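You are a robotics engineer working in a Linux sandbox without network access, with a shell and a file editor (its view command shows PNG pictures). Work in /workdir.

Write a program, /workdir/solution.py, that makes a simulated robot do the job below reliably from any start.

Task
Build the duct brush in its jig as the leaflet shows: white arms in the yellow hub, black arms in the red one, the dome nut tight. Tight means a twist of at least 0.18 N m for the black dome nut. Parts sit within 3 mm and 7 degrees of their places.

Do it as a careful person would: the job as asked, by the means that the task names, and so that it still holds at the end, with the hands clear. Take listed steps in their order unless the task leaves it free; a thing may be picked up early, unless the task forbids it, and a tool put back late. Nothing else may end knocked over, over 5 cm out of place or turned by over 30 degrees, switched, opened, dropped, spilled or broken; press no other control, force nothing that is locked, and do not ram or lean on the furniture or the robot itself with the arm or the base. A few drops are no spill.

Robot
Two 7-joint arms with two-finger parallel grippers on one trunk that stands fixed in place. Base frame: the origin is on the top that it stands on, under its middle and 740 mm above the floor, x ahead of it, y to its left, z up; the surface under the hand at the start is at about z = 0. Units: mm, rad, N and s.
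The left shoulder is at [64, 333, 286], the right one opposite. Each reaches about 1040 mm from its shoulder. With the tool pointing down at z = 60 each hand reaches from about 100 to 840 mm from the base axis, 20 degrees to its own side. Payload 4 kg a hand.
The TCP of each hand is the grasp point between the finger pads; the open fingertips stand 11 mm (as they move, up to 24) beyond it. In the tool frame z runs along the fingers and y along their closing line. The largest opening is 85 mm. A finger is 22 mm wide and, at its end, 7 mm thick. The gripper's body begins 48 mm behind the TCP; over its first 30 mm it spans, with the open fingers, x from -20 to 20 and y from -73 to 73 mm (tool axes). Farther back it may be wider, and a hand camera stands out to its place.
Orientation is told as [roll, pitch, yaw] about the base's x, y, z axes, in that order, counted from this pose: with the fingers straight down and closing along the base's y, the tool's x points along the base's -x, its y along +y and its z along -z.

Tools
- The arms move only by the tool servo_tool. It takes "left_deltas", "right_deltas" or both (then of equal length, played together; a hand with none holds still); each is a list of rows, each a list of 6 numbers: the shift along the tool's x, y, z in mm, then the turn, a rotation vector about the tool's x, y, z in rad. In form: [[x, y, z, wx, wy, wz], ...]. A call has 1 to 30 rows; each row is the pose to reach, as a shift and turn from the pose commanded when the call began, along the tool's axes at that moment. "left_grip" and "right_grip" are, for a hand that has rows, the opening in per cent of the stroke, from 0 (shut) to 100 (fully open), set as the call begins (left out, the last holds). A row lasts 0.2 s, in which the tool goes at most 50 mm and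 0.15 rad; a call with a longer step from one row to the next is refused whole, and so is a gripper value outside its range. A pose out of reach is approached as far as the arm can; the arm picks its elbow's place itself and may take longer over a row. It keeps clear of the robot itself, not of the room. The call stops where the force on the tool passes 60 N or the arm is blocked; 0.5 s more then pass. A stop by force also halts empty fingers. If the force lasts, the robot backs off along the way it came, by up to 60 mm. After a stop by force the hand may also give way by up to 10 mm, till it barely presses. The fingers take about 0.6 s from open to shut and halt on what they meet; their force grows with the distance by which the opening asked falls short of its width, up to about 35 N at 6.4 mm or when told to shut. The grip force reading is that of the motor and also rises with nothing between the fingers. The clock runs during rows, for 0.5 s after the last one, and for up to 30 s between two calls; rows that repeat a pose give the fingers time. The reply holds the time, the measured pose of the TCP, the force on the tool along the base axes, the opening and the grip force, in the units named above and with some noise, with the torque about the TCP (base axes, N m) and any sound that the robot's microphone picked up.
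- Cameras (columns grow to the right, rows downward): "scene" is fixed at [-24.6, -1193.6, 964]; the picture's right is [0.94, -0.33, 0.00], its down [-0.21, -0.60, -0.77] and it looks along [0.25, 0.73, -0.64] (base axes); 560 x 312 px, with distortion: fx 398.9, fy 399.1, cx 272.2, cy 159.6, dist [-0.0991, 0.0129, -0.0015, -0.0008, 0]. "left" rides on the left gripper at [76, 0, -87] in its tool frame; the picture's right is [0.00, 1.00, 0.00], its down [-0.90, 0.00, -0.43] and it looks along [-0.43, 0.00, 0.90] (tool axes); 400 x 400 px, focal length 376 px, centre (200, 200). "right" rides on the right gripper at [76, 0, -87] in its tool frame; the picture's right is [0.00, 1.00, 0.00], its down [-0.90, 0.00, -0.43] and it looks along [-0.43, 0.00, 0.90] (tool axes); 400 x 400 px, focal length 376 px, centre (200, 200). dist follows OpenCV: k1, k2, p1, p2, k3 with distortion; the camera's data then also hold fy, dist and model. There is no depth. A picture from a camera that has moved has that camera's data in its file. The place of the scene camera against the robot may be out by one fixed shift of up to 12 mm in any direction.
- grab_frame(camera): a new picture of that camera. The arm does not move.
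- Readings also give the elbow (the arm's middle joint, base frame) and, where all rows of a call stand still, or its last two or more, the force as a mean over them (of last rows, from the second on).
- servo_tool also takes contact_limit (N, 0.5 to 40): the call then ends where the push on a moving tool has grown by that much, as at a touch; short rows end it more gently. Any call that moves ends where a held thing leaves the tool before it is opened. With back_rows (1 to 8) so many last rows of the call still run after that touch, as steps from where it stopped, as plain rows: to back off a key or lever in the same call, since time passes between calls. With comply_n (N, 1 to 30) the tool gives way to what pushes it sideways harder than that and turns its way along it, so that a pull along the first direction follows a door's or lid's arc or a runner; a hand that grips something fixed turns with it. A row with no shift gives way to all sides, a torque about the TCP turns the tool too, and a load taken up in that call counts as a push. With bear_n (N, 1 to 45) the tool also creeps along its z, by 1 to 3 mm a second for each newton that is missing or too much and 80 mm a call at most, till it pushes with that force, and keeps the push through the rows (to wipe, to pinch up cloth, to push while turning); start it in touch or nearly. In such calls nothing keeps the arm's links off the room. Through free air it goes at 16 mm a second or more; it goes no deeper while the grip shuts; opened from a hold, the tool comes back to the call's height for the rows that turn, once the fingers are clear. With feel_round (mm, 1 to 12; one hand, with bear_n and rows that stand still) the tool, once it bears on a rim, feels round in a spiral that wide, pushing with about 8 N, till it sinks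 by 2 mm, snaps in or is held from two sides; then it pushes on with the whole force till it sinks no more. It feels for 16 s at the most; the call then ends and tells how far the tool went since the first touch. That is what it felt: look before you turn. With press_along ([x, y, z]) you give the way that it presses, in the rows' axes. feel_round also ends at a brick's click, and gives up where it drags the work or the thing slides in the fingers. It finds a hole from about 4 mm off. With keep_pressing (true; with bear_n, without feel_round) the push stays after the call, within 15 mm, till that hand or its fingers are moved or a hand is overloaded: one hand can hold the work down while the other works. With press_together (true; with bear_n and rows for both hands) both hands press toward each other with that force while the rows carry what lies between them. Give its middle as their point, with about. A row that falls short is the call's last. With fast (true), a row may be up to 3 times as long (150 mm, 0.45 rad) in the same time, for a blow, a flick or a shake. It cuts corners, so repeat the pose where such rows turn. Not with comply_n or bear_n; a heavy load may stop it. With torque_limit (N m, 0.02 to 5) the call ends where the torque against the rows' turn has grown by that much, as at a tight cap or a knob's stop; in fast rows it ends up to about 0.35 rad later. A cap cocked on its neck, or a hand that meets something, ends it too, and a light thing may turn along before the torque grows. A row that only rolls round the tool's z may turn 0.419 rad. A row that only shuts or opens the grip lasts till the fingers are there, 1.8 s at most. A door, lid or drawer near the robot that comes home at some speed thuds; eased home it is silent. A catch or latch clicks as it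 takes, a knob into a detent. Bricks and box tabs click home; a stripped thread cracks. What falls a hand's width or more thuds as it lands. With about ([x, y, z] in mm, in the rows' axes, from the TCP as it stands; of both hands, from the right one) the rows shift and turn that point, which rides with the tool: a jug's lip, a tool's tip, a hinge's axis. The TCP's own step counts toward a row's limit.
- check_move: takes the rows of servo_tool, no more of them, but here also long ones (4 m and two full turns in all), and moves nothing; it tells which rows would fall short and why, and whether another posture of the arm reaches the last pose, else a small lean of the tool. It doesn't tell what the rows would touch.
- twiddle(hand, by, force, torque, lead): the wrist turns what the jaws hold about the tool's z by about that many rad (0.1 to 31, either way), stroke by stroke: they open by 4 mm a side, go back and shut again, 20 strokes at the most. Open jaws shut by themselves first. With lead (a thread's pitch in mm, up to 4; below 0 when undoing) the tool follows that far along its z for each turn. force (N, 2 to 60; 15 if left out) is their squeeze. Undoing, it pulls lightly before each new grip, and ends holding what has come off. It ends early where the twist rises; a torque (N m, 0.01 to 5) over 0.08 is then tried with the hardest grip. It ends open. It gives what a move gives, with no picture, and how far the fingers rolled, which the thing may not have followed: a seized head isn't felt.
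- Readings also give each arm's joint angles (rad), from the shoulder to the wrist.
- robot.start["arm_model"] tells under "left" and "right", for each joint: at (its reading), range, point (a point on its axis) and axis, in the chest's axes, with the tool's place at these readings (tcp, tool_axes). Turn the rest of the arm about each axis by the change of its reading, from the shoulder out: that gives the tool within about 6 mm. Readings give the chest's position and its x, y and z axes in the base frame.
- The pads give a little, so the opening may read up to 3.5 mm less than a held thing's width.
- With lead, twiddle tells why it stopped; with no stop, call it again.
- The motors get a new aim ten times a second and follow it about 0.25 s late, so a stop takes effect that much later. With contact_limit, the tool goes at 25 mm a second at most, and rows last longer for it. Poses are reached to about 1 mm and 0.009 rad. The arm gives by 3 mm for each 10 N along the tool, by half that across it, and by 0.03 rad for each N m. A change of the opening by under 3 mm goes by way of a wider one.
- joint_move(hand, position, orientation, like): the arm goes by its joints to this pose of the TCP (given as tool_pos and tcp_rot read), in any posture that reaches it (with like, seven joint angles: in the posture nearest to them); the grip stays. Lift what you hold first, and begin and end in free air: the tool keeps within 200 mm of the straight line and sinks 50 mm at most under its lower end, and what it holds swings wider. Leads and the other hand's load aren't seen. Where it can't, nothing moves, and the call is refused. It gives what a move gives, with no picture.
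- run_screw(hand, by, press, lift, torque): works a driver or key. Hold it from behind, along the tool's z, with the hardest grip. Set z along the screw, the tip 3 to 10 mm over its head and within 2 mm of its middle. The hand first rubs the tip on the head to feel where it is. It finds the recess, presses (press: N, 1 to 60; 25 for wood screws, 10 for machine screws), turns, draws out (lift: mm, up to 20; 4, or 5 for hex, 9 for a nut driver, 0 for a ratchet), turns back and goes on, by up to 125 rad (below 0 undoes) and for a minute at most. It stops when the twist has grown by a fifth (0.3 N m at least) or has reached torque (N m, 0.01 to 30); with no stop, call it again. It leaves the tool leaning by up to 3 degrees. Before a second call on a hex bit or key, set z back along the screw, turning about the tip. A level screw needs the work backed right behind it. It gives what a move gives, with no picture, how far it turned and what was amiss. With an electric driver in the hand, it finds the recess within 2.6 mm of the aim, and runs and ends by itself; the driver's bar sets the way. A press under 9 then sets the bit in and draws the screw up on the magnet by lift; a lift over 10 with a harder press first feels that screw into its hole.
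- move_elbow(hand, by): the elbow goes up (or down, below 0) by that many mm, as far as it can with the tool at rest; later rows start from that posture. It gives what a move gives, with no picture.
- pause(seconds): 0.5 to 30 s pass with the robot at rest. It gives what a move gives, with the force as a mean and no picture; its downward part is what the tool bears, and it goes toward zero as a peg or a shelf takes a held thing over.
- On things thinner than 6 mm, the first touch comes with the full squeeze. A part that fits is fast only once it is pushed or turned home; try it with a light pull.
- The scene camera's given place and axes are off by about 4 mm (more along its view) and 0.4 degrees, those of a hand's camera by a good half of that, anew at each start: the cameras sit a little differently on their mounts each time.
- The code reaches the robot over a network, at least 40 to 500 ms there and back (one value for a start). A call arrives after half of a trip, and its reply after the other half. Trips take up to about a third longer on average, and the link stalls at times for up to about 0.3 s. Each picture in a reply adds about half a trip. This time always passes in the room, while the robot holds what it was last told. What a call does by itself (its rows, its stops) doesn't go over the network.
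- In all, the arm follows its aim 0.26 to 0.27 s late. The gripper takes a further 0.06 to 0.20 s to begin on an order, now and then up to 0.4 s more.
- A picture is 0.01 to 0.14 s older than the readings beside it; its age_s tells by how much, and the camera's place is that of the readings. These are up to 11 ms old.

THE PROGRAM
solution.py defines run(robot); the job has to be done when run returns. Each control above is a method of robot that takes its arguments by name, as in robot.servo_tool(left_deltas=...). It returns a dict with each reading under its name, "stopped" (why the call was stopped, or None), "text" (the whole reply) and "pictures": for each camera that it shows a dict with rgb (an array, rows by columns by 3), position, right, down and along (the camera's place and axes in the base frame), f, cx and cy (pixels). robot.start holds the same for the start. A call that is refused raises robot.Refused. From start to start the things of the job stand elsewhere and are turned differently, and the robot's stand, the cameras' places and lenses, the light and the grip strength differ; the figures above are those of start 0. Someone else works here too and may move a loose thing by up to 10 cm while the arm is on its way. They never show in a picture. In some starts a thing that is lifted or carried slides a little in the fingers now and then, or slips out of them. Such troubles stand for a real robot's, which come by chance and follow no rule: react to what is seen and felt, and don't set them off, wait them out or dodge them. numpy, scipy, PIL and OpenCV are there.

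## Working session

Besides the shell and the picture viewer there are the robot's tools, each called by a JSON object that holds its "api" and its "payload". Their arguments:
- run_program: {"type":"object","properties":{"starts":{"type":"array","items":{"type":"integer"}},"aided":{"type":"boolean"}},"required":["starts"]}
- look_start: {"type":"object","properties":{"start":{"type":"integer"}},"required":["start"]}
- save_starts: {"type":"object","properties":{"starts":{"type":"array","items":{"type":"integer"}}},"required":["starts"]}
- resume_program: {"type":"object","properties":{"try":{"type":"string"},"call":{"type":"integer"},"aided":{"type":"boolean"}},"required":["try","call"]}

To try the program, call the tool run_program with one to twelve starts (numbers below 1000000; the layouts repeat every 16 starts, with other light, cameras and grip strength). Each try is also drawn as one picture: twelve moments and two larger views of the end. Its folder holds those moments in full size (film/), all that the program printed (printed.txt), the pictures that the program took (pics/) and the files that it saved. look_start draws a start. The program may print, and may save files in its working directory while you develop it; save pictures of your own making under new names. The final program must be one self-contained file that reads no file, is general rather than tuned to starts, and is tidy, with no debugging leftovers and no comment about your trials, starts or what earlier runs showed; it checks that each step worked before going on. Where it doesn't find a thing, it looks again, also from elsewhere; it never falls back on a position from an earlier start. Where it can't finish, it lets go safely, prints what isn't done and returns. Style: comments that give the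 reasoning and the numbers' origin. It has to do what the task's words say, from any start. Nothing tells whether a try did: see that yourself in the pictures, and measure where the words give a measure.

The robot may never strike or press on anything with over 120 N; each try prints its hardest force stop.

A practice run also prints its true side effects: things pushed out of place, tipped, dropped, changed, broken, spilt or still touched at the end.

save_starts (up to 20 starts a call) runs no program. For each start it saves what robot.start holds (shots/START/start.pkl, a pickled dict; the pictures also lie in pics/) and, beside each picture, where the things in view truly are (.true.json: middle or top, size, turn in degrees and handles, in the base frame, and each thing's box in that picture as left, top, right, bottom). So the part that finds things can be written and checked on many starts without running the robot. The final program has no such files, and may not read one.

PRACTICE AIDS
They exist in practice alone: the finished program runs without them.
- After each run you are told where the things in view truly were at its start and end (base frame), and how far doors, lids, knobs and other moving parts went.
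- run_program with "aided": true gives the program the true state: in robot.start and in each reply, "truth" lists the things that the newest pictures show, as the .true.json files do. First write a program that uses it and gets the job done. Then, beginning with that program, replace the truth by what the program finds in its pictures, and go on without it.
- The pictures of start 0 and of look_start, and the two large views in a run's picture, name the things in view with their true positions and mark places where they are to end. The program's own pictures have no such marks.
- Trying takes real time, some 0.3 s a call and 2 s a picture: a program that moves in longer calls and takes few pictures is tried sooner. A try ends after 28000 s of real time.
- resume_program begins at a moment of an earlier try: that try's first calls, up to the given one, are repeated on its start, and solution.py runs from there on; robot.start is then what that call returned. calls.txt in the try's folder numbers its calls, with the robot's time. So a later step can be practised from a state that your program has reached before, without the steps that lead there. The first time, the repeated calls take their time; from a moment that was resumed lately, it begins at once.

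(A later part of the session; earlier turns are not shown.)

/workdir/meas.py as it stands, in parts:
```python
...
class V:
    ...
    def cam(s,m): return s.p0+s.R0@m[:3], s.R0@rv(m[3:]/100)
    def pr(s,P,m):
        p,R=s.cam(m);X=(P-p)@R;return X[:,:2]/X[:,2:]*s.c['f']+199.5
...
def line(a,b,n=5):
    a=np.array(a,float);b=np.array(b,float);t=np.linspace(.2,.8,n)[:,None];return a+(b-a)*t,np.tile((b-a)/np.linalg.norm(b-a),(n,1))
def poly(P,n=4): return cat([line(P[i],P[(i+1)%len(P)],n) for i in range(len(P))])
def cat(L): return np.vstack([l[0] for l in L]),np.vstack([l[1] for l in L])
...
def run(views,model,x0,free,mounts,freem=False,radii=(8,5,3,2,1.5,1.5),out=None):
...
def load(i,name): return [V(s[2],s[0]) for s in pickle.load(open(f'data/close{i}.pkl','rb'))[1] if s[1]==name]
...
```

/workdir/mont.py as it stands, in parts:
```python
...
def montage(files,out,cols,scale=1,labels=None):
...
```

View /workdir/v/s.png

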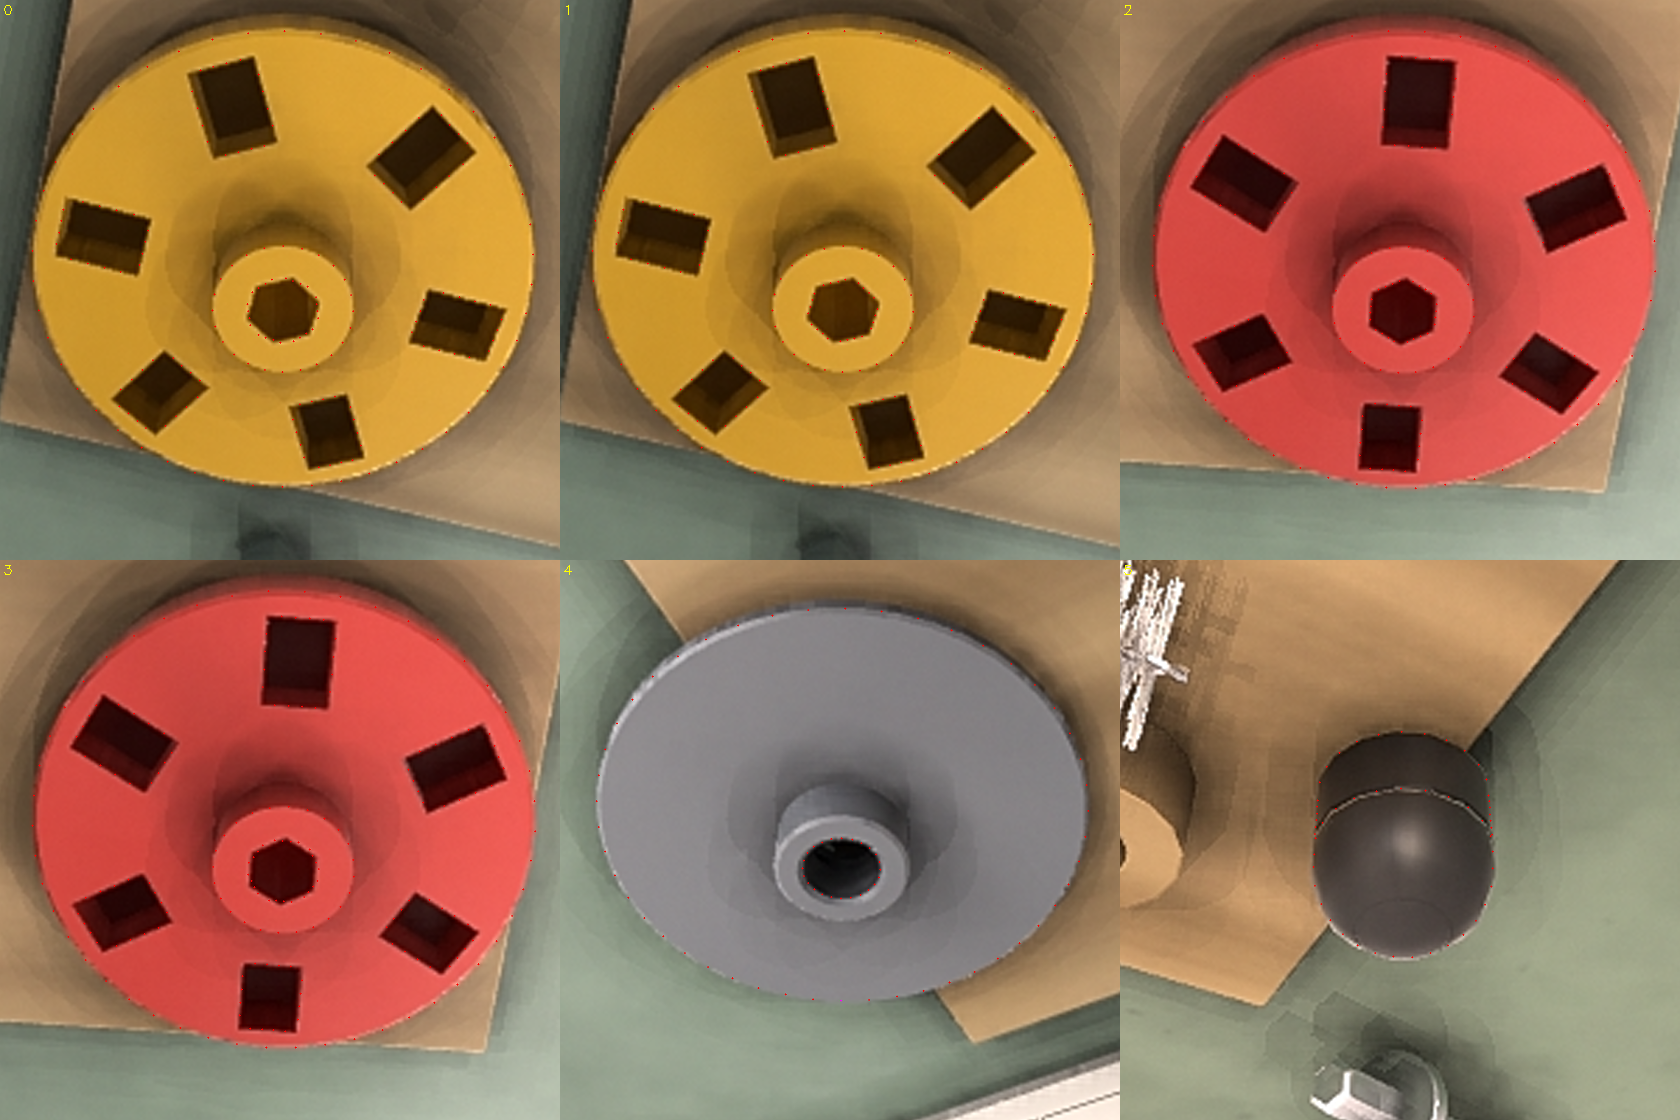

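```bash
cd /workdir; ls; cat lib0.py; cat mont.py; cat ortho.py
```

```text
__pycache__
data
lib0.py
meas.py
mont.py
ortho.py
pics
runs
shots
solution.py
start0
v
import numpy as np, cv2, json, pickle
from scipy.spatial.transform import Rotation as Rot
R0=np.diag([-1.,1.,-1.])
def rz(a): return Rot.from_rotvec([0,0,a]).as_matrix()
def ry(a): return Rot.from_rotvec([0,a,0]).as_matrix()
def rx(a): return Rot.from_rotvec([a,0,0]).as_matrix()
def down(yaw=0,pitch=0,roll=0): return rz(yaw)@ry(pitch)@rx(roll)@R0
CAM=np.array([76.,0,-87]); ALONG=np.array([-0.432,0,0.902])
class Bot:
    def __init__(s,robot): s.r=robot; s.last=robot.start
    def pose(s,h):
        return np.array(s.last[h+'_tool_pos'],float), Rot.from_euler('xyz',s.last[h+'_tcp_rot']).as_matrix()@R0
    def call(s,name,**k):
        s.last=getattr(s.r,name)(**k); return s.last
    def rows(s,h,p,R,step=45,ang=0.14):
        p0,Rc=s.pose(h)
        if R is None:R=Rc
        d=Rc.T@(np.array(p,float)-p0); w=Rot.from_matrix(Rc.T@R).as_rotvec()
        n=int(max(1,np.ceil(np.linalg.norm(d)/step),np.ceil(np.linalg.norm(w)/ang)))
        return [list(map(float,np.r_[d,w]*(i+1)/n)) for i in range(n)]
    def move(s,h,p,R=None,grip=None,step=45,**k):
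        while True:
            rows=s.rows(h,p,R,step)
            kk=dict(k); kk[h+'_deltas']=rows[:30]
            if grip is not None: kk[h+'_grip']=float(grip)
            r=s.call('servo_tool',**kk)
            if r['stopped']: print('STOP',r['stopped'])
            if len(rows)<=30 or r['stopped']: return r
    def look(s,h,target,dist,R):
        p=np.array(target,float)-R@(CAM+ALONG*dist)
        s.move(h,p,R)
        return s.grab(h)
    def grab(s,h):
        r=s.r.grab_frame(camera=h); return r
def rotv(v): return Rot.from_rotvec(v).as_matrix()
class Kin:
    def __init__(s,start,h):
        m=start['arm_model'][h]; c=np.array(start['chest position']); A=np.array(start['chest axes']).T
        s.q0=np.array(m['at']); s.pt=np.array(m['point'])@A.T+c; s.ax=np.array(m['axis'])@A.T
        s.ax/=np.linalg.norm(s.ax,axis=1)[:,None]
        s.tcp=A@np.array(m['tcp'])+c; s.R=Rot.from_matrix(A@np.array(m['tool_axes']).T).as_matrix(); s.lim=np.array(m['range'])
    def fk(s,q):
        R=np.eye(3);t=np.zeros(3);P=[];A=[]
        for i in range(7):
            P.append(R@s.pt[i]+t);A.append(R@s.ax[i])
            Ri=rotv(s.ax[i]*(q[i]-s.q0[i])); t=R@(s.pt[i]-Ri@s.pt[i])+t; R=R@Ri
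        return R@s.tcp+t,R@s.R,np.array(P),np.array(A)
    def ik(s,p,R,q,free=(0,1,3,4,5,6)):
        q=np.array(q,float);free=list(free)
        for it in range(60):
            pp,RR,P,A=s.fk(q)
            e=np.r_[(p-pp)/300,Rot.from_matrix(R@RR.T).as_rotvec()]
            if np.linalg.norm(e)<1e-5:break
            J=np.c_[np.cross(A,pp-P)/300,A].T[:,free]
            d=np.linalg.solve(J.T@J+1e-4*np.eye(len(free)),J.T@e)
            q[free]+=d*min(1,0.5/np.abs(d).max())
        return (q+np.pi)%(2*np.pi)-np.pi,np.linalg.norm(e)
TILT=np.arctan2(0.432,0.902)
def euler(R): return [float(a) for a in Rot.from_matrix(R@R0).as_euler('xyz')]
def seed(K,h,p,R):
    sg=1 if h=='left' else -1
    w=p-R[:,2]*309.5; az=np.arctan2(w[1]-330*sg,w[0]-60)
    best=None
    for j5 in (0,1.,-1.):
      for j7 in (0,2,-2):
        q,e=K.ik(p,R,[-az*sg,0.4,0,1.7,j5,1.0,j7])
        if e<1e-3 and np.all(q>K.lim[:,0]) and np.all(q<K.lim[:,1]):
            if best is None or abs(q[4])<abs(best[4])-1e-3: best=q
    return best
def jm(b,K,h,p,R):
    q=seed(K[h],h,np.array(p,float),R)
    if q is None: print('no ik',h,p); return None
    try: return b.call('joint_move',hand=h,position=[float(x) for x in p],orientation=euler(R),like=[float(x) for x in q])
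    except b.r.Refused as e: print('refused',h,p,str(e)[:200])
import sys,cv2,numpy as np
def montage(files,out,cols,scale=1,labels=None):
    ims=[cv2.imread(f) if isinstance(f,str) else f for f in files]
    ims=[cv2.resize(i,None,fx=scale,fy=scale,interpolation=cv2.INTER_CUBIC) if scale!=1 else i.copy() for i in ims]
    h=max(i.shape[0] for i in ims);w=max(i.shape[1] for i in ims)
    rows=(len(ims)+cols-1)//cols
    M=np.zeros((rows*h,cols*w,3),np.uint8)
    for k,i in enumerate(ims):
        t=labels[k] if labels else (files[k][-24:] if isinstance(files[k],str) else str(k))
        cv2.putText(i,t,(3,14),0,0.45,(0,255,255),1)
        M[k//cols*h:k//cols*h+i.shape[0],k%cols*w:k%cols*w+i.shape[1]]=i
    cv2.imwrite(out,M)
if __name__=='__main__':
    montage(sys.argv[4:],sys.argv[1],int(sys.argv[2]),float(sys.argv[3]))
import numpy as np,cv2,pickle
def proj(c,P):
    d=P-np.array(c['position']); x=d@np.array(c['right']);y=d@np.array(c['down']);z=d@np.array(c['along'])
    z=np.where(z<1,np.nan,z);x=x/z;y=y/z
    if 'dist' in c:
        k1,k2,p1,p2,k3=c['dist'];r=x*x+y*y;g=1+k1*r+k2*r*r
        x,y=x*g+2*p1*x*y+p2*(r+2*x*x),y*g+p1*(r+2*y*y)+2*p2*x*y
    return np.stack([c['f']*x+c['cx'],c.get('fy',c['f'])*y+c['cy']],-1)
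def ortho(c,z=0,y0=0,res=2,X=(-200,900),Y=(-800,800)):
    xs=np.arange(X[1],X[0],-res);ys=np.arange(Y[1],Y[0],-res)+y0
    P=np.stack([xs[:,None]+0*ys,ys+0*xs[:,None],np.full((len(xs),len(ys)),z)],-1).astype(float)
    uv=np.nan_to_num(proj(c,P),nan=-9).astype(np.float32)
    im=cv2.remap(c['rgb'][:,:,::-1].copy(),uv[...,0]-.5,uv[...,1]-.5,cv2.INTER_LINEAR)
    for x in range(-200,901,100):
        r=int((X[1]-x)/res);cv2.line(im,(0,r),(10,r),(0,255,255));cv2.putText(im,str(x),(12,r+4),0,.35,(0,255,255))
    for y in range(-800,801,100):
        r=int((Y[1]-y)/res);cv2.line(im,(r,0),(r,10),(0,255,255));cv2.putText(im,str(y),(r-10,22),0,.35,(0,255,255))
    return im
Y0={0:-110,1:40,2:-60,3:-160,4:-160,5:140,6:40,7:-10,8:-60,9:40,10:40,11:-10,12:-160,13:-160,14:140,15:-160}
```

```bash
cd /workdir; cat meas.py; cat solution.py
```

```text
# development only: measure the parts' sizes by bundle adjustment on edges
import numpy as np,cv2,pickle
from scipy.spatial.transform import Rotation as Rot
from scipy.optimize import least_squares
from mont import montage
np.set_printoptions(precision=2,suppress=True,linewidth=200)
def rv(v): return Rot.from_rotvec(v).as_matrix()
class V:
    def __init__(s,c,h):
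        s.c=c;s.h=h;s.p0=np.array(c['position']);s.R0=Rot.from_matrix(np.c_[c['right'],c['down'],c['along']]).as_matrix()
        s.L=cv2.GaussianBlur(c["rgb"].astype(np.float32)/c["rgb"].mean(),(0,0),0.5)
    def cam(s,m): return s.p0+s.R0@m[:3], s.R0@rv(m[3:]/100)
    def pr(s,P,m):
        p,R=s.cam(m);X=(P-p)@R;return X[:,:2]/X[:,2:]*s.c['f']+199.5
def ring(r,z,n=48):
    a=np.arange(n)*2*np.pi/n;return np.c_[r*np.cos(a),r*np.sin(a),np.full(n,z)],np.c_[-np.sin(a),np.cos(a),0*a]
def line(a,b,n=5):
    a=np.array(a,float);b=np.array(b,float);t=np.linspace(.2,.8,n)[:,None];return a+(b-a)*t,np.tile((b-a)/np.linalg.norm(b-a),(n,1))
def poly(P,n=4): return cat([line(P[i],P[(i+1)%len(P)],n) for i in range(len(P))])
def cat(L): return np.vstack([l[0] for l in L]),np.vstack([l[1] for l in L])
def hexa(af,z,a0=0): return poly([[af/3**.5*np.cos(a0+k*np.pi/3),af/3**.5*np.sin(a0+k*np.pi/3),z] for k in range(6)])
def sil(r,z0,z1,eye,n=6):
    a=np.arctan2(eye[1],eye[0]);d=np.arccos(min(1,r/np.hypot(*eye[:2])))
    return cat([line([r*np.cos(a+s*d),r*np.sin(a+s*d),z0],[r*np.cos(a+s*d),r*np.sin(a+s*d),z1],n) for s in(1,-1)])
def incyl(Q,L): return np.any([(np.hypot(Q[...,0],Q[...,1])<r-.15)&(Q[...,2]>a+.1)&(Q[...,2]<b-.1) for r,a,b in L],0)
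def run(views,model,x0,free,mounts,freem=False,radii=(8,5,3,2,1.5,1.5),out=None):
    x=dict(x0);hs=sorted(set(v.h for v in views))
    def pose(x): return np.array([x['x'],x['y'],x['z']]),rv([np.radians(x.get('tx',0)),np.radians(x.get('ty',0)),0])@rv([0,0,np.radians(x['yaw'])]) if 'ROT' not in x else rv(np.radians([x['tx'],x['ty'],x['yaw']]))@x['ROT']
    for rad in radii:
        C=[];p,R=pose(x)
        for v in views:
            m=mounts[v.h];eye=(v.cam(m)[0]-p)@R
            (P,T),ins=model(x,eye);d=eye-P;d/=np.linalg.norm(d,axis=1)[:,None]
            vis=~ins(P[:,None]+d[:,None]*np.r_[.6,1,1.5,2:60:1.5][None,:,None]).any(1)
            u=v.pr(P@R.T+p,m);t=v.pr((P+T*.1)@R.T+p,m)-u;t/=np.linalg.norm(t,axis=1)[:,None];n=t[:,::-1]*[1,-1]
            vis&=(u.min(1)>4)&(u.max(1)<395)&~((u[:,1]>252)&(abs(u[:,0]-200)>125))
            o=np.arange(-rad-1,rad+1.01,.25);g=0
            for k in(-1,0,1):
                q=(u[:,None]+o[None,:,None]*n[:,None]+k*t[:,None]).astype(np.float32);g=g+cv2.remap(v.L,q[...,0],q[...,1],cv2.INTER_CUBIC)/3
            G=np.linalg.norm(g[:,4:]-g[:,:-4],axis=2);o=o[2:-2]
            pk=(G[:,1:-1]>=G[:,2:])&(G[:,1:-1]>=G[:,:-2]);i=np.argmax(np.minimum(G[:,1:-1],.4)*pk*np.exp(-.5*(o[1:-1]/rad*1.2)**2),1)+1;r=np.arange(len(i))
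            off=o[i]+.25*np.clip(.5*(G[r,i-1]-G[r,i+1])/(G[r,i-1]-2*G[r,i]+G[r,i+1]-1e-9),-.5,.5)
            w=np.clip(G[r,i]/.12,0,1)*vis*pk[r,i-1];C.append((v,eye,u+off[:,None]*n,n,w,u,vis))
        def unpack(z):
            y=dict(x);y.update(zip(free,z));M=dict(mounts)
            if freem:
                for k,h in enumerate(hs):M[h]=z[len(free)+6*k:len(free)+6*k+6]
            return y,M
        def res(z):
            y,M=unpack(z);p,R=pose(y)
            return np.concatenate([((v.pr(model(y,eye)[0][0]@R.T+p,M[v.h])-q)*n).sum(1)*w for v,eye,q,n,w,_,_ in C]+[(z-z0)*.02]+[M[h]*[.3,.3,.3,3,3,3] for h in hs if freem])
        z0=np.r_[[x[k] for k in free],np.concatenate([mounts[h] for h in hs]) if freem else []]
        s=least_squares(res,z0,loss='cauchy',f_scale=rad/4,max_nfev=15);x,M=unpack(s.x);mounts.update(M)
    print({k:round(float(x[k]),2) for k in free},{h:mounts[h] for h in hs} if freem else '','rms',[round(float(np.median(abs(((u-q)*n).sum(1)[w>.5]))),2) for v,e,q,n,w,u,_ in C])
    ims=[]
    for v,eye,q,n,w,u,vis in C:
        c=np.clip(u.mean(0).astype(int),100,300) if np.ptp(u,axis=0).max()<190 else None
        k=4 if c is not None else 2
        im=cv2.resize(v.c['rgb'][:,:,::-1],None,fx=k,fy=k,interpolation=cv2.INTER_CUBIC)
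        for a,ww in zip(u[vis],w[vis]):cv2.circle(im,tuple(np.round((a+.5)*k-.5).astype(int)),1,(0,0,255) if ww>.5 else(255,0,255),-1)
        ims.append(im[(c[1]-100)*4:(c[1]+100)*4,(c[0]-100)*4:(c[0]+100)*4] if c is not None else im)
    return x,ims
def load(i,name): return [V(s[2],s[0]) for s in pickle.load(open(f'data/close{i}.pkl','rb'))[1] if s[1]==name]
def jig(x,eye): return cat([ring(x['R1'],x['h1']),ring(x['r'],x['h'],32),hexa(x['af'],x['h'])]),lambda Q:incyl(Q,[(x['R1'],0,x['h1']),(x['r'],0,x['h']),(x['r']+3,0,25)])
import sys,time; sys.path.insert(0,'/workdir')
from lib0 import *
np.set_printoptions(precision=2,suppress=True,linewidth=200)
def run(robot):
    b=Bot(robot); K={h:Kin(robot.start,h) for h in ('left','right')}
    st=robot.start
    for i in range(16):
        s=pickle.load(open(f'/workdir/shots/{i}/start.pkl','rb'))
        if np.allclose(s['left_tool_pos'],st['left_tool_pos'],atol=4) and np.allclose(s['right_tool_pos'],st['right_tool_pos'],atol=4): lay=i
    S=[]
    def shot(h,name,t,d,dyaw,tilt):
        sg=1 if h=='left' else -1
        az=np.arctan2(t[1]-330*sg,t[0]-60)
        R=down(az+np.pi+dyaw,tilt)
        p=np.array(t,float)-R@(CAM+ALONG*d)
        if jm(b,K,h,p,R) is None:return
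        b.call('pause',seconds=0.5)
        g=b.grab(h); S.append((h,name,g['pictures'][h],{k:v for k,v in b.last.items() if k not in('truth','text','pictures')}))
    def park(h):
        sg=1 if h=='left' else -1
        jm(b,K,h,[380,sg*300,300],down(np.pi))
    def many(h,name,t,d=190,V=((0,0),(1.6,0),(-1.6,0),(2.7,0.1),(0,0.447),(1.6,-0.3))):
        for dy,ti in V: shot(h,name,t,d,dy,ti)
        park(h)
    park('left');park('right')
    if lay==1:
        many('left','jig',[355,24,30],220);many('right','jig',[355,24,30],220)
        many('left','yellow',[284,393,30],200,((0,0),(1.6,0),(0,0.447),(2.7,0),(-1.6,0.2)))
        many('right','disc',[426,-350,20],200,((0,0),(1.6,0),(0,0.447),(2.7,-0.2),(-1.6,0)))
        many('right','red',[284,-313,30],200,((0,0),(1.6,0),(0,0.447),(2.7,0),(-1.6,0.2)))
        many('right','barm',[203,10,20],190,((0,0),(1.6,0),(2.7,0),(-1.6,0)))
        many('left','arbor',[596,284,70],230,((2.7,0),(1.6,0.0),(-2.4,-0.3),(2.4,-0.3)))
        # finger reach at several openings
        p=np.array([450,-20,120.]);R=down(np.pi)
        jm(b,K,'right',p+[0,0,80],R)
        for g in (100,50,35,15,0):
            b.move('right',[250,-80,60],R,grip=g); b.call('pause',seconds=1)
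            gg=b.grab('right'); S.append(('right','finger%d'%g,gg['pictures']['right'],{k:v for k,v in b.last.items() if k not in('truth','text','pictures')}))
            if g==100: continue
            b.move('right',[250,-80,32],R)
            r=b.move('right',[250,-80,0],R,step=2,contact_limit=3)
            print(g,r['right_gripper_width'],r['right_tool_pos'],r['right_ft_force'],r['stopped'])
    if lay==4:
        many('left','jig',[396,-178,30],220)
        many('left','arborL',[538,317,15],200,((0,0.447),(1.6,0.447),(2.7,0),(-1.6,0.2),(1.6,0.1)))
        many('left','nut',[429,240,30],180,((0,0),(1.6,0),(2.7,-0.2),(-1.6,0),(-2.4,-0.4)))
        many('left','warmL',[550,127,15],200,((2.7,0),(-2.4,0),(2,0.447),(1.6,0)))
    if lay==6:
        many('left','jig',[280,34,30],220)
        many('left','nutU',[387,505,20],180,((0,0),(1.6,0.2),(2.7,-0.2),(-1.6,0),(0,0.447)))
        many('left','tray',[430,300,20],300,((0,0),(1.6,0),(2.7,0),(-1.6,0)))
    pickle.dump((lay,S),open('close.pkl','wb'))
```

```bash
cd /workdir; cat > v/t.py <<'E'
import sys; sys.path.insert(0,'/workdir')
from meas import *
ims=[]
for i,n in((4,'arborL'),(1,'arbor'),(1,'barm'),(4,'warmL')):
    for v in load(i,n): ims.append(v.c['rgb'][:,:,::-1])
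montage(ims,'v/a.png',5,1,[str(i) for i in range(len(ims))])
E
python v/t.py
```

```text
(no output)
```

View /workdir/v/a.png

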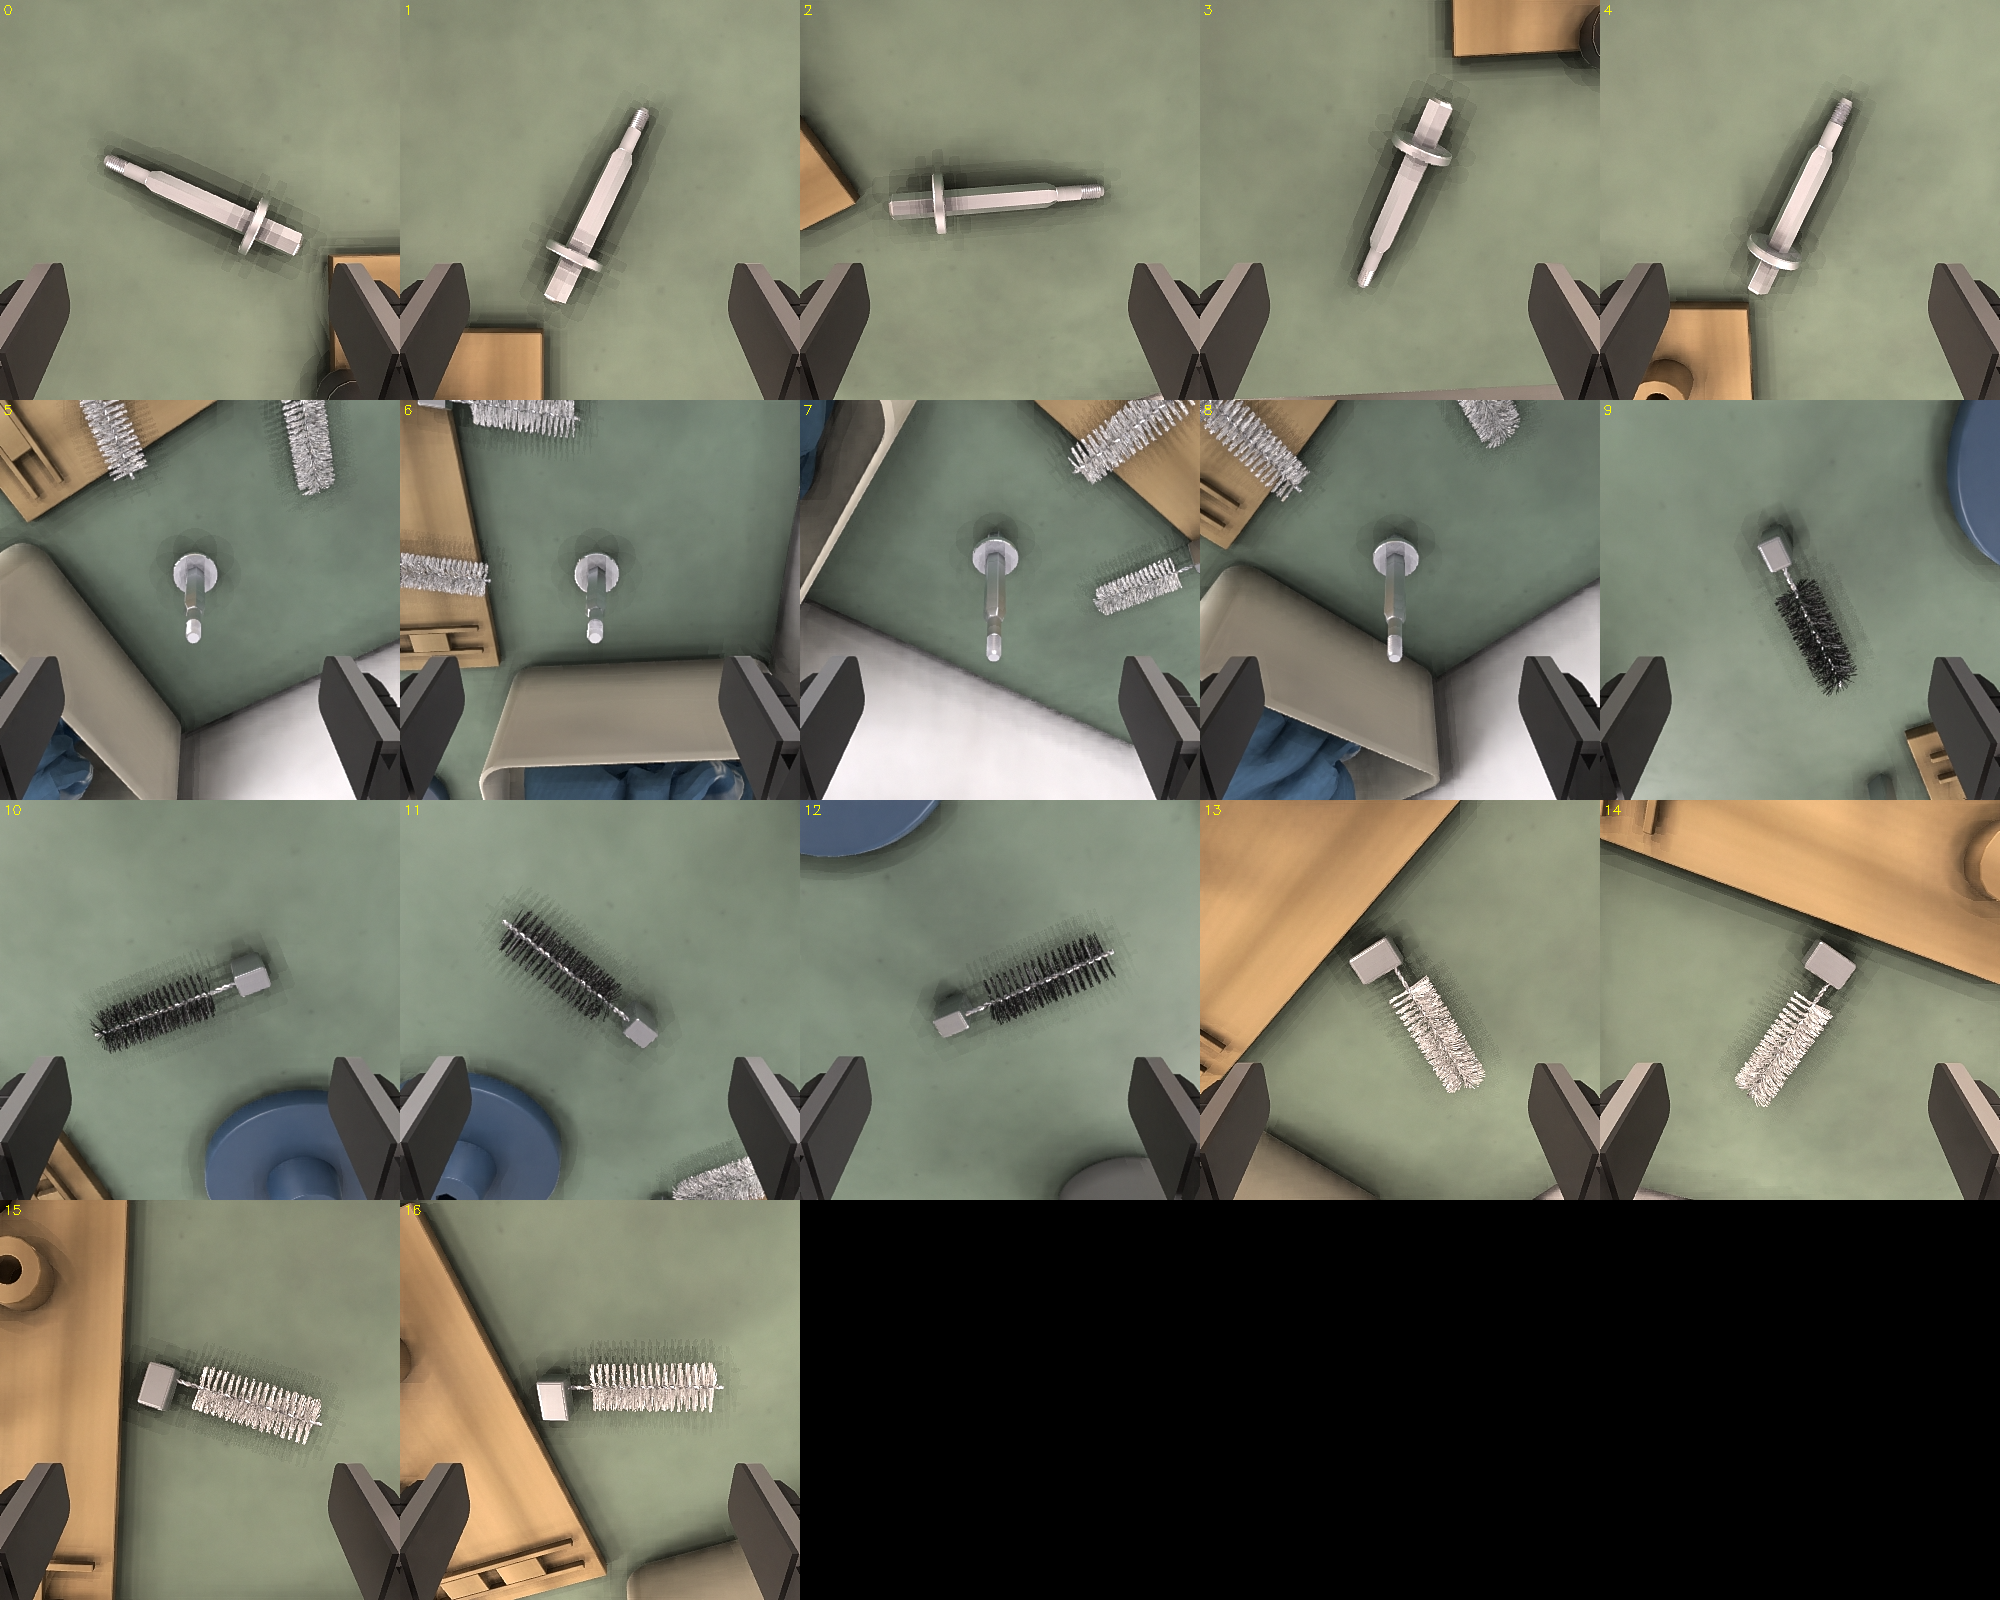

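View /workdir/start0/pics/000_scene.png

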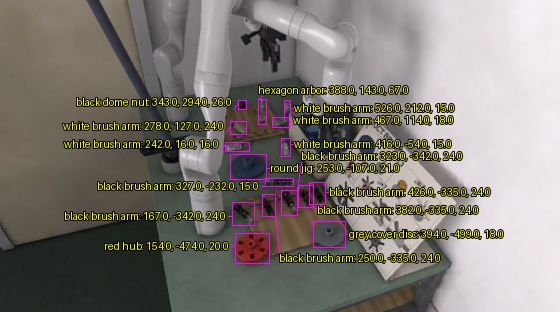

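```bash
cd /workdir; cat > v/t.py <<'E'
import sys; sys.path.insert(0,'/workdir')
from meas import *
M=pickle.load(open('data/mounts.pkl','rb')); print(M)
def tri(views,uvs,m):
    A=0;b=0
    for v,uv in zip(views,uvs):
        p,R=v.cam(m);d=R@np.r_[(np.array(uv)-199.5)/v.c['f'],1];d/=np.linalg.norm(d);Q=np.eye(3)-np.outer(d,d);A=A+Q;b=b+Q@p
    return np.linalg.solve(A,b)
vs=load(4,'arborL');m=M[4]['left']
tip=tri(vs,[(105,160),(244,108),(303,190),(164,287),(246,100)],m);stub=tri(vs,[(299,243),(155,300),(90,210),(242,101),(156,291)],m)
print(tip,stub,np.linalg.norm(tip-stub))
# rectified view through the axis
ax=(tip-stub)/np.linalg.norm(tip-stub)
ims=[]
for v in vs[:3]:
    e=v.cam(m)[0]-(tip+stub)/2;s=np.cross(ax,e);s/=np.linalg.norm(s)
    a,b=np.meshgrid(np.arange(-5,125,1/12),np.arange(-20,20,1/12))
    P=stub+a[...,None]*ax+b[...,None]*s
    u=v.pr(P.reshape(-1,3),m).reshape(a.shape+(2,)).astype(np.float32)
    im=cv2.remap(v.c['rgb'][:,:,::-1].copy(),u[...,0],u[...,1],cv2.INTER_CUBIC)
    for x in range(0,121,5): cv2.line(im,((x+5)*12,0),((x+5)*12,20),(0,255,255));cv2.putText(im,str(x),((x+5)*12-8,35),0,.4,(0,255,255))
    for y in range(-18,20,2): cv2.line(im,(0,(y+20)*12),(20,(y+20)*12),(0,255,255));cv2.putText(im,str(y),(22,(y+20)*12+4),0,.4,(0,255,255))
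    ims.append(im)
cv2.imwrite('v/a.png',np.vstack(ims))
E
python v/t.py
```

```text
{1: {'left': array([ 2.34,  0.09, -2.91, -0.18,  0.37,  0.11]), 'right': array([ 0.67, -0.68, -1.33, -0.5 , -0.42, -0.01])}, 4: {'left': array([ 0.57, -1.32, -0.87, -0.21, -0.11, -0.05]), 'right': array([0., 0., 0., 0., 0., 0.])}, 6: {'left': array([ 0.53, -2.5 , -0.48, -0.55, -0.02,  1.11]), 'right': array([0., 0., 0., 0., 0., 0.])}}
[562.25 368.09   5.92] [514.81 265.    21.35] 114.52399098633086
```

View /workdir/v/a.png

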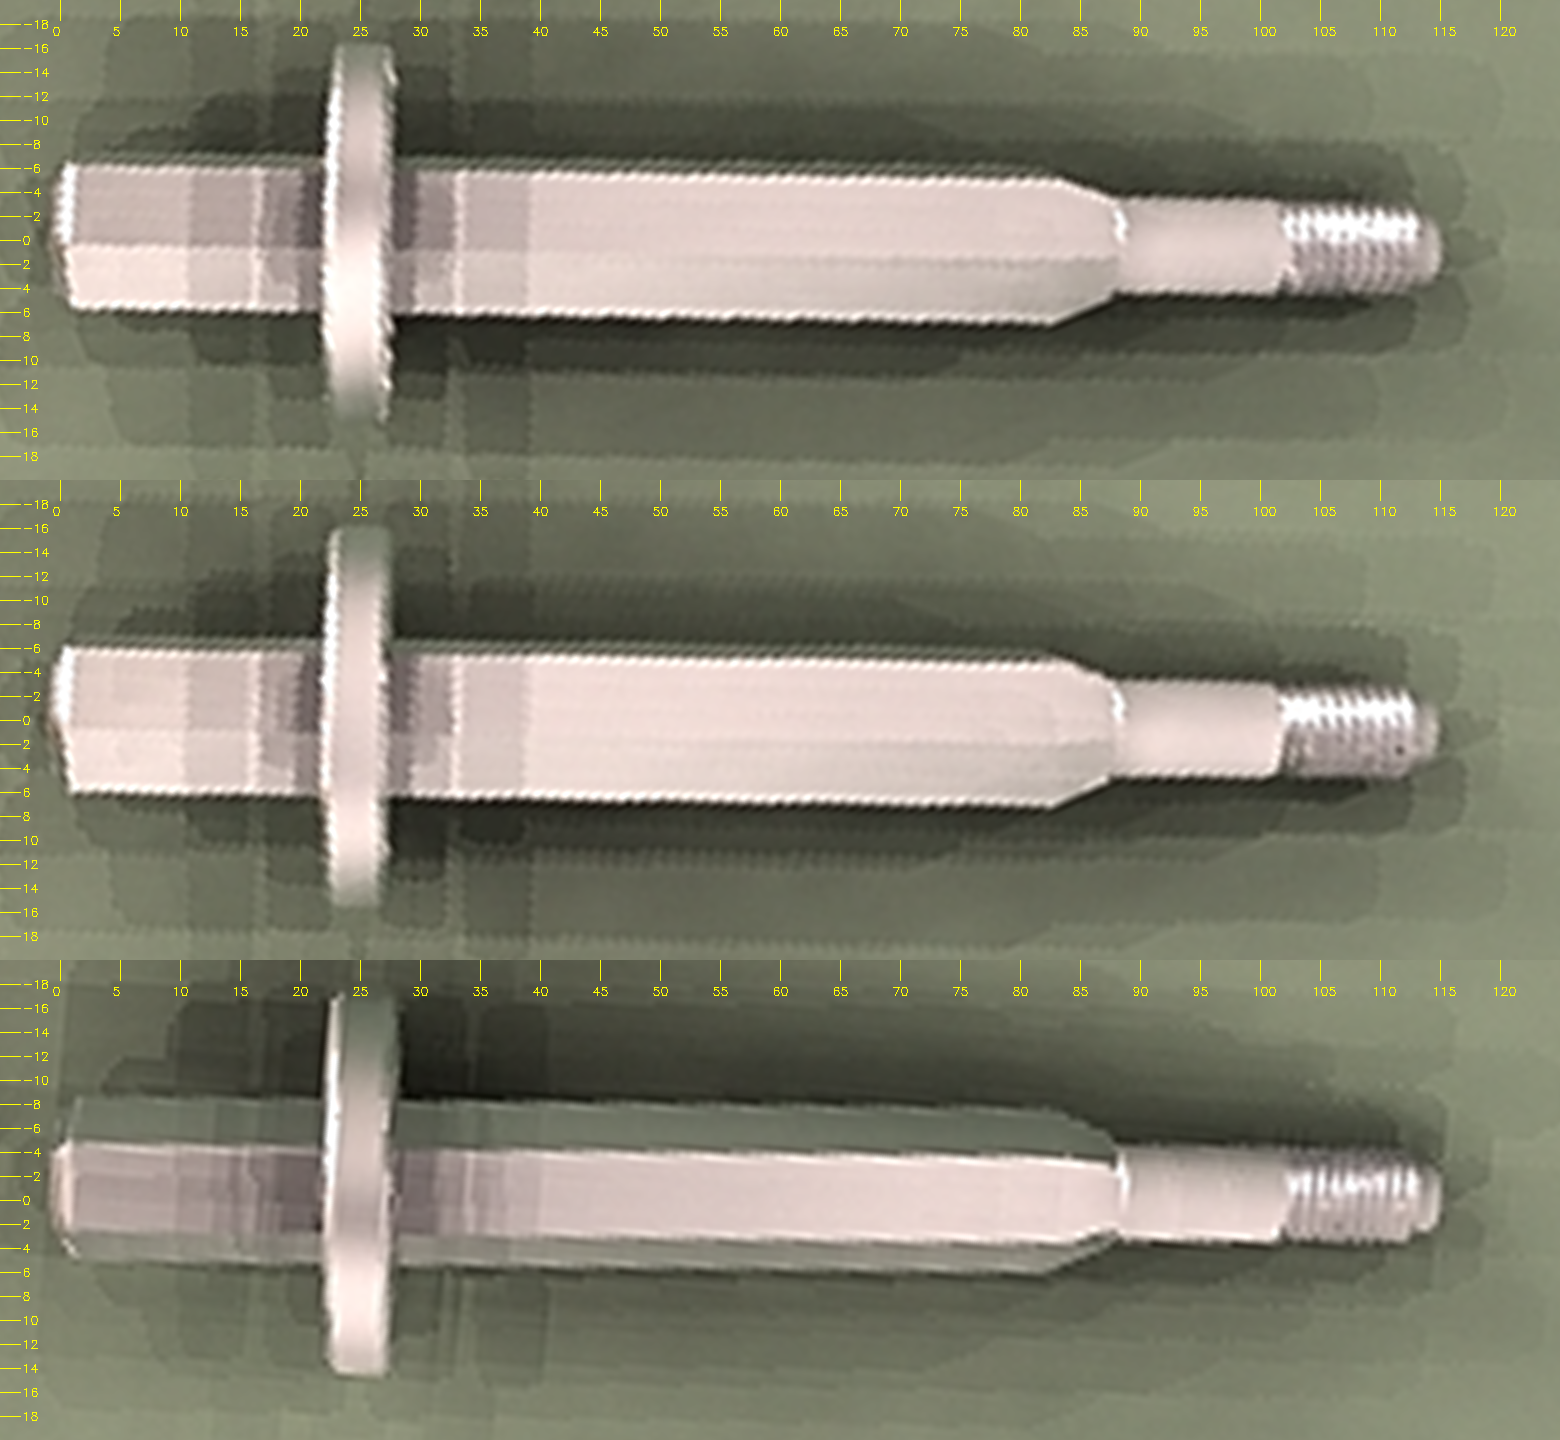

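```bash
cd /workdir; cat > v/t.py <<'E'
import sys; sys.path.insert(0,'/workdir')
from meas import *
M=pickle.load(open('data/mounts.pkl','rb'))
def tri(views,uvs,m):
    A=0;b=0
    for v,uv in zip(views,uvs):
        p,R=v.cam(m);d=R@np.r_[(np.array(uv)-199.5)/v.c['f'],1];d/=np.linalg.norm(d);Q=np.eye(3)-np.outer(d,d);A=A+Q;b=b+Q@p
    return np.linalg.solve(A,b)
vs=load(1,'barm');m=M[1]['right']
top=tri(vs,[(175,152),(253,177),(240,231),(151,223)],m);tip=tri(vs,[(240,287),(95,234),(103,120),(314,152)],m)
print(top,tip)
def blk(x,eye):
    a,b,h=x['a']/2,x['b']/2,x['h']
    L=[poly([[a,b,h],[-a,b,h],[-a,-b,h],[a,-b,h]],6)]
    return cat(L),lambda Q:(abs(Q[...,0])<a-.1)&(abs(Q[...,1])<b-.1)&(Q[...,2]<h-.1)
x,ims=run(vs,blk,dict(x=top[0],y=top[1],z=0,yaw=-89,a=16,b=12,h=24),['x','y','yaw','a','b','h'],M[1],radii=(3,2,1.5,1.5))
vs2=load(4,'warmL');m=M[4]['left']
top2=tri(vs2,[(176,159),(231,161),(156,185),(153,199)],m);tip2=tri(vs2,[(270,288),(152,298),(322,223),(323,188)],m);print(top2,tip2)
x2,ims2=run(vs2,blk,dict(x=top2[0],y=top2[1],z=top2[2],yaw=-15,a=16,b=24,h=0,tx=0,ty=0),['x','y','z','yaw','a','b','tx','ty'],M[4],radii=(3,2,1.5,1.5))
montage(ims+ims2,'v/a.png',4,.6,list('abcdefgh'))
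E
python v/t.py
```

```text
[201.02  39.08  20.  ] [201.88 -49.97  18.4 ]
{'x': 201.28, 'y': 38.47, 'yaw': -89.09, 'a': 15.44, 'b': 11.17, 'h': 23.24}  rms [0.18, 0.5, 0.22, 0.07]
[526.28 134.2    8.73] [611.3  118.09  28.32]
{'x': 526.55, 'y': 134.07, 'z': 12.97, 'yaw': -15.1, 'a': 15.89, 'b': 23.24, 'tx': -3.35, 'ty': -16.13}  rms [0.14, 0.15, 0.32, 0.3]
```

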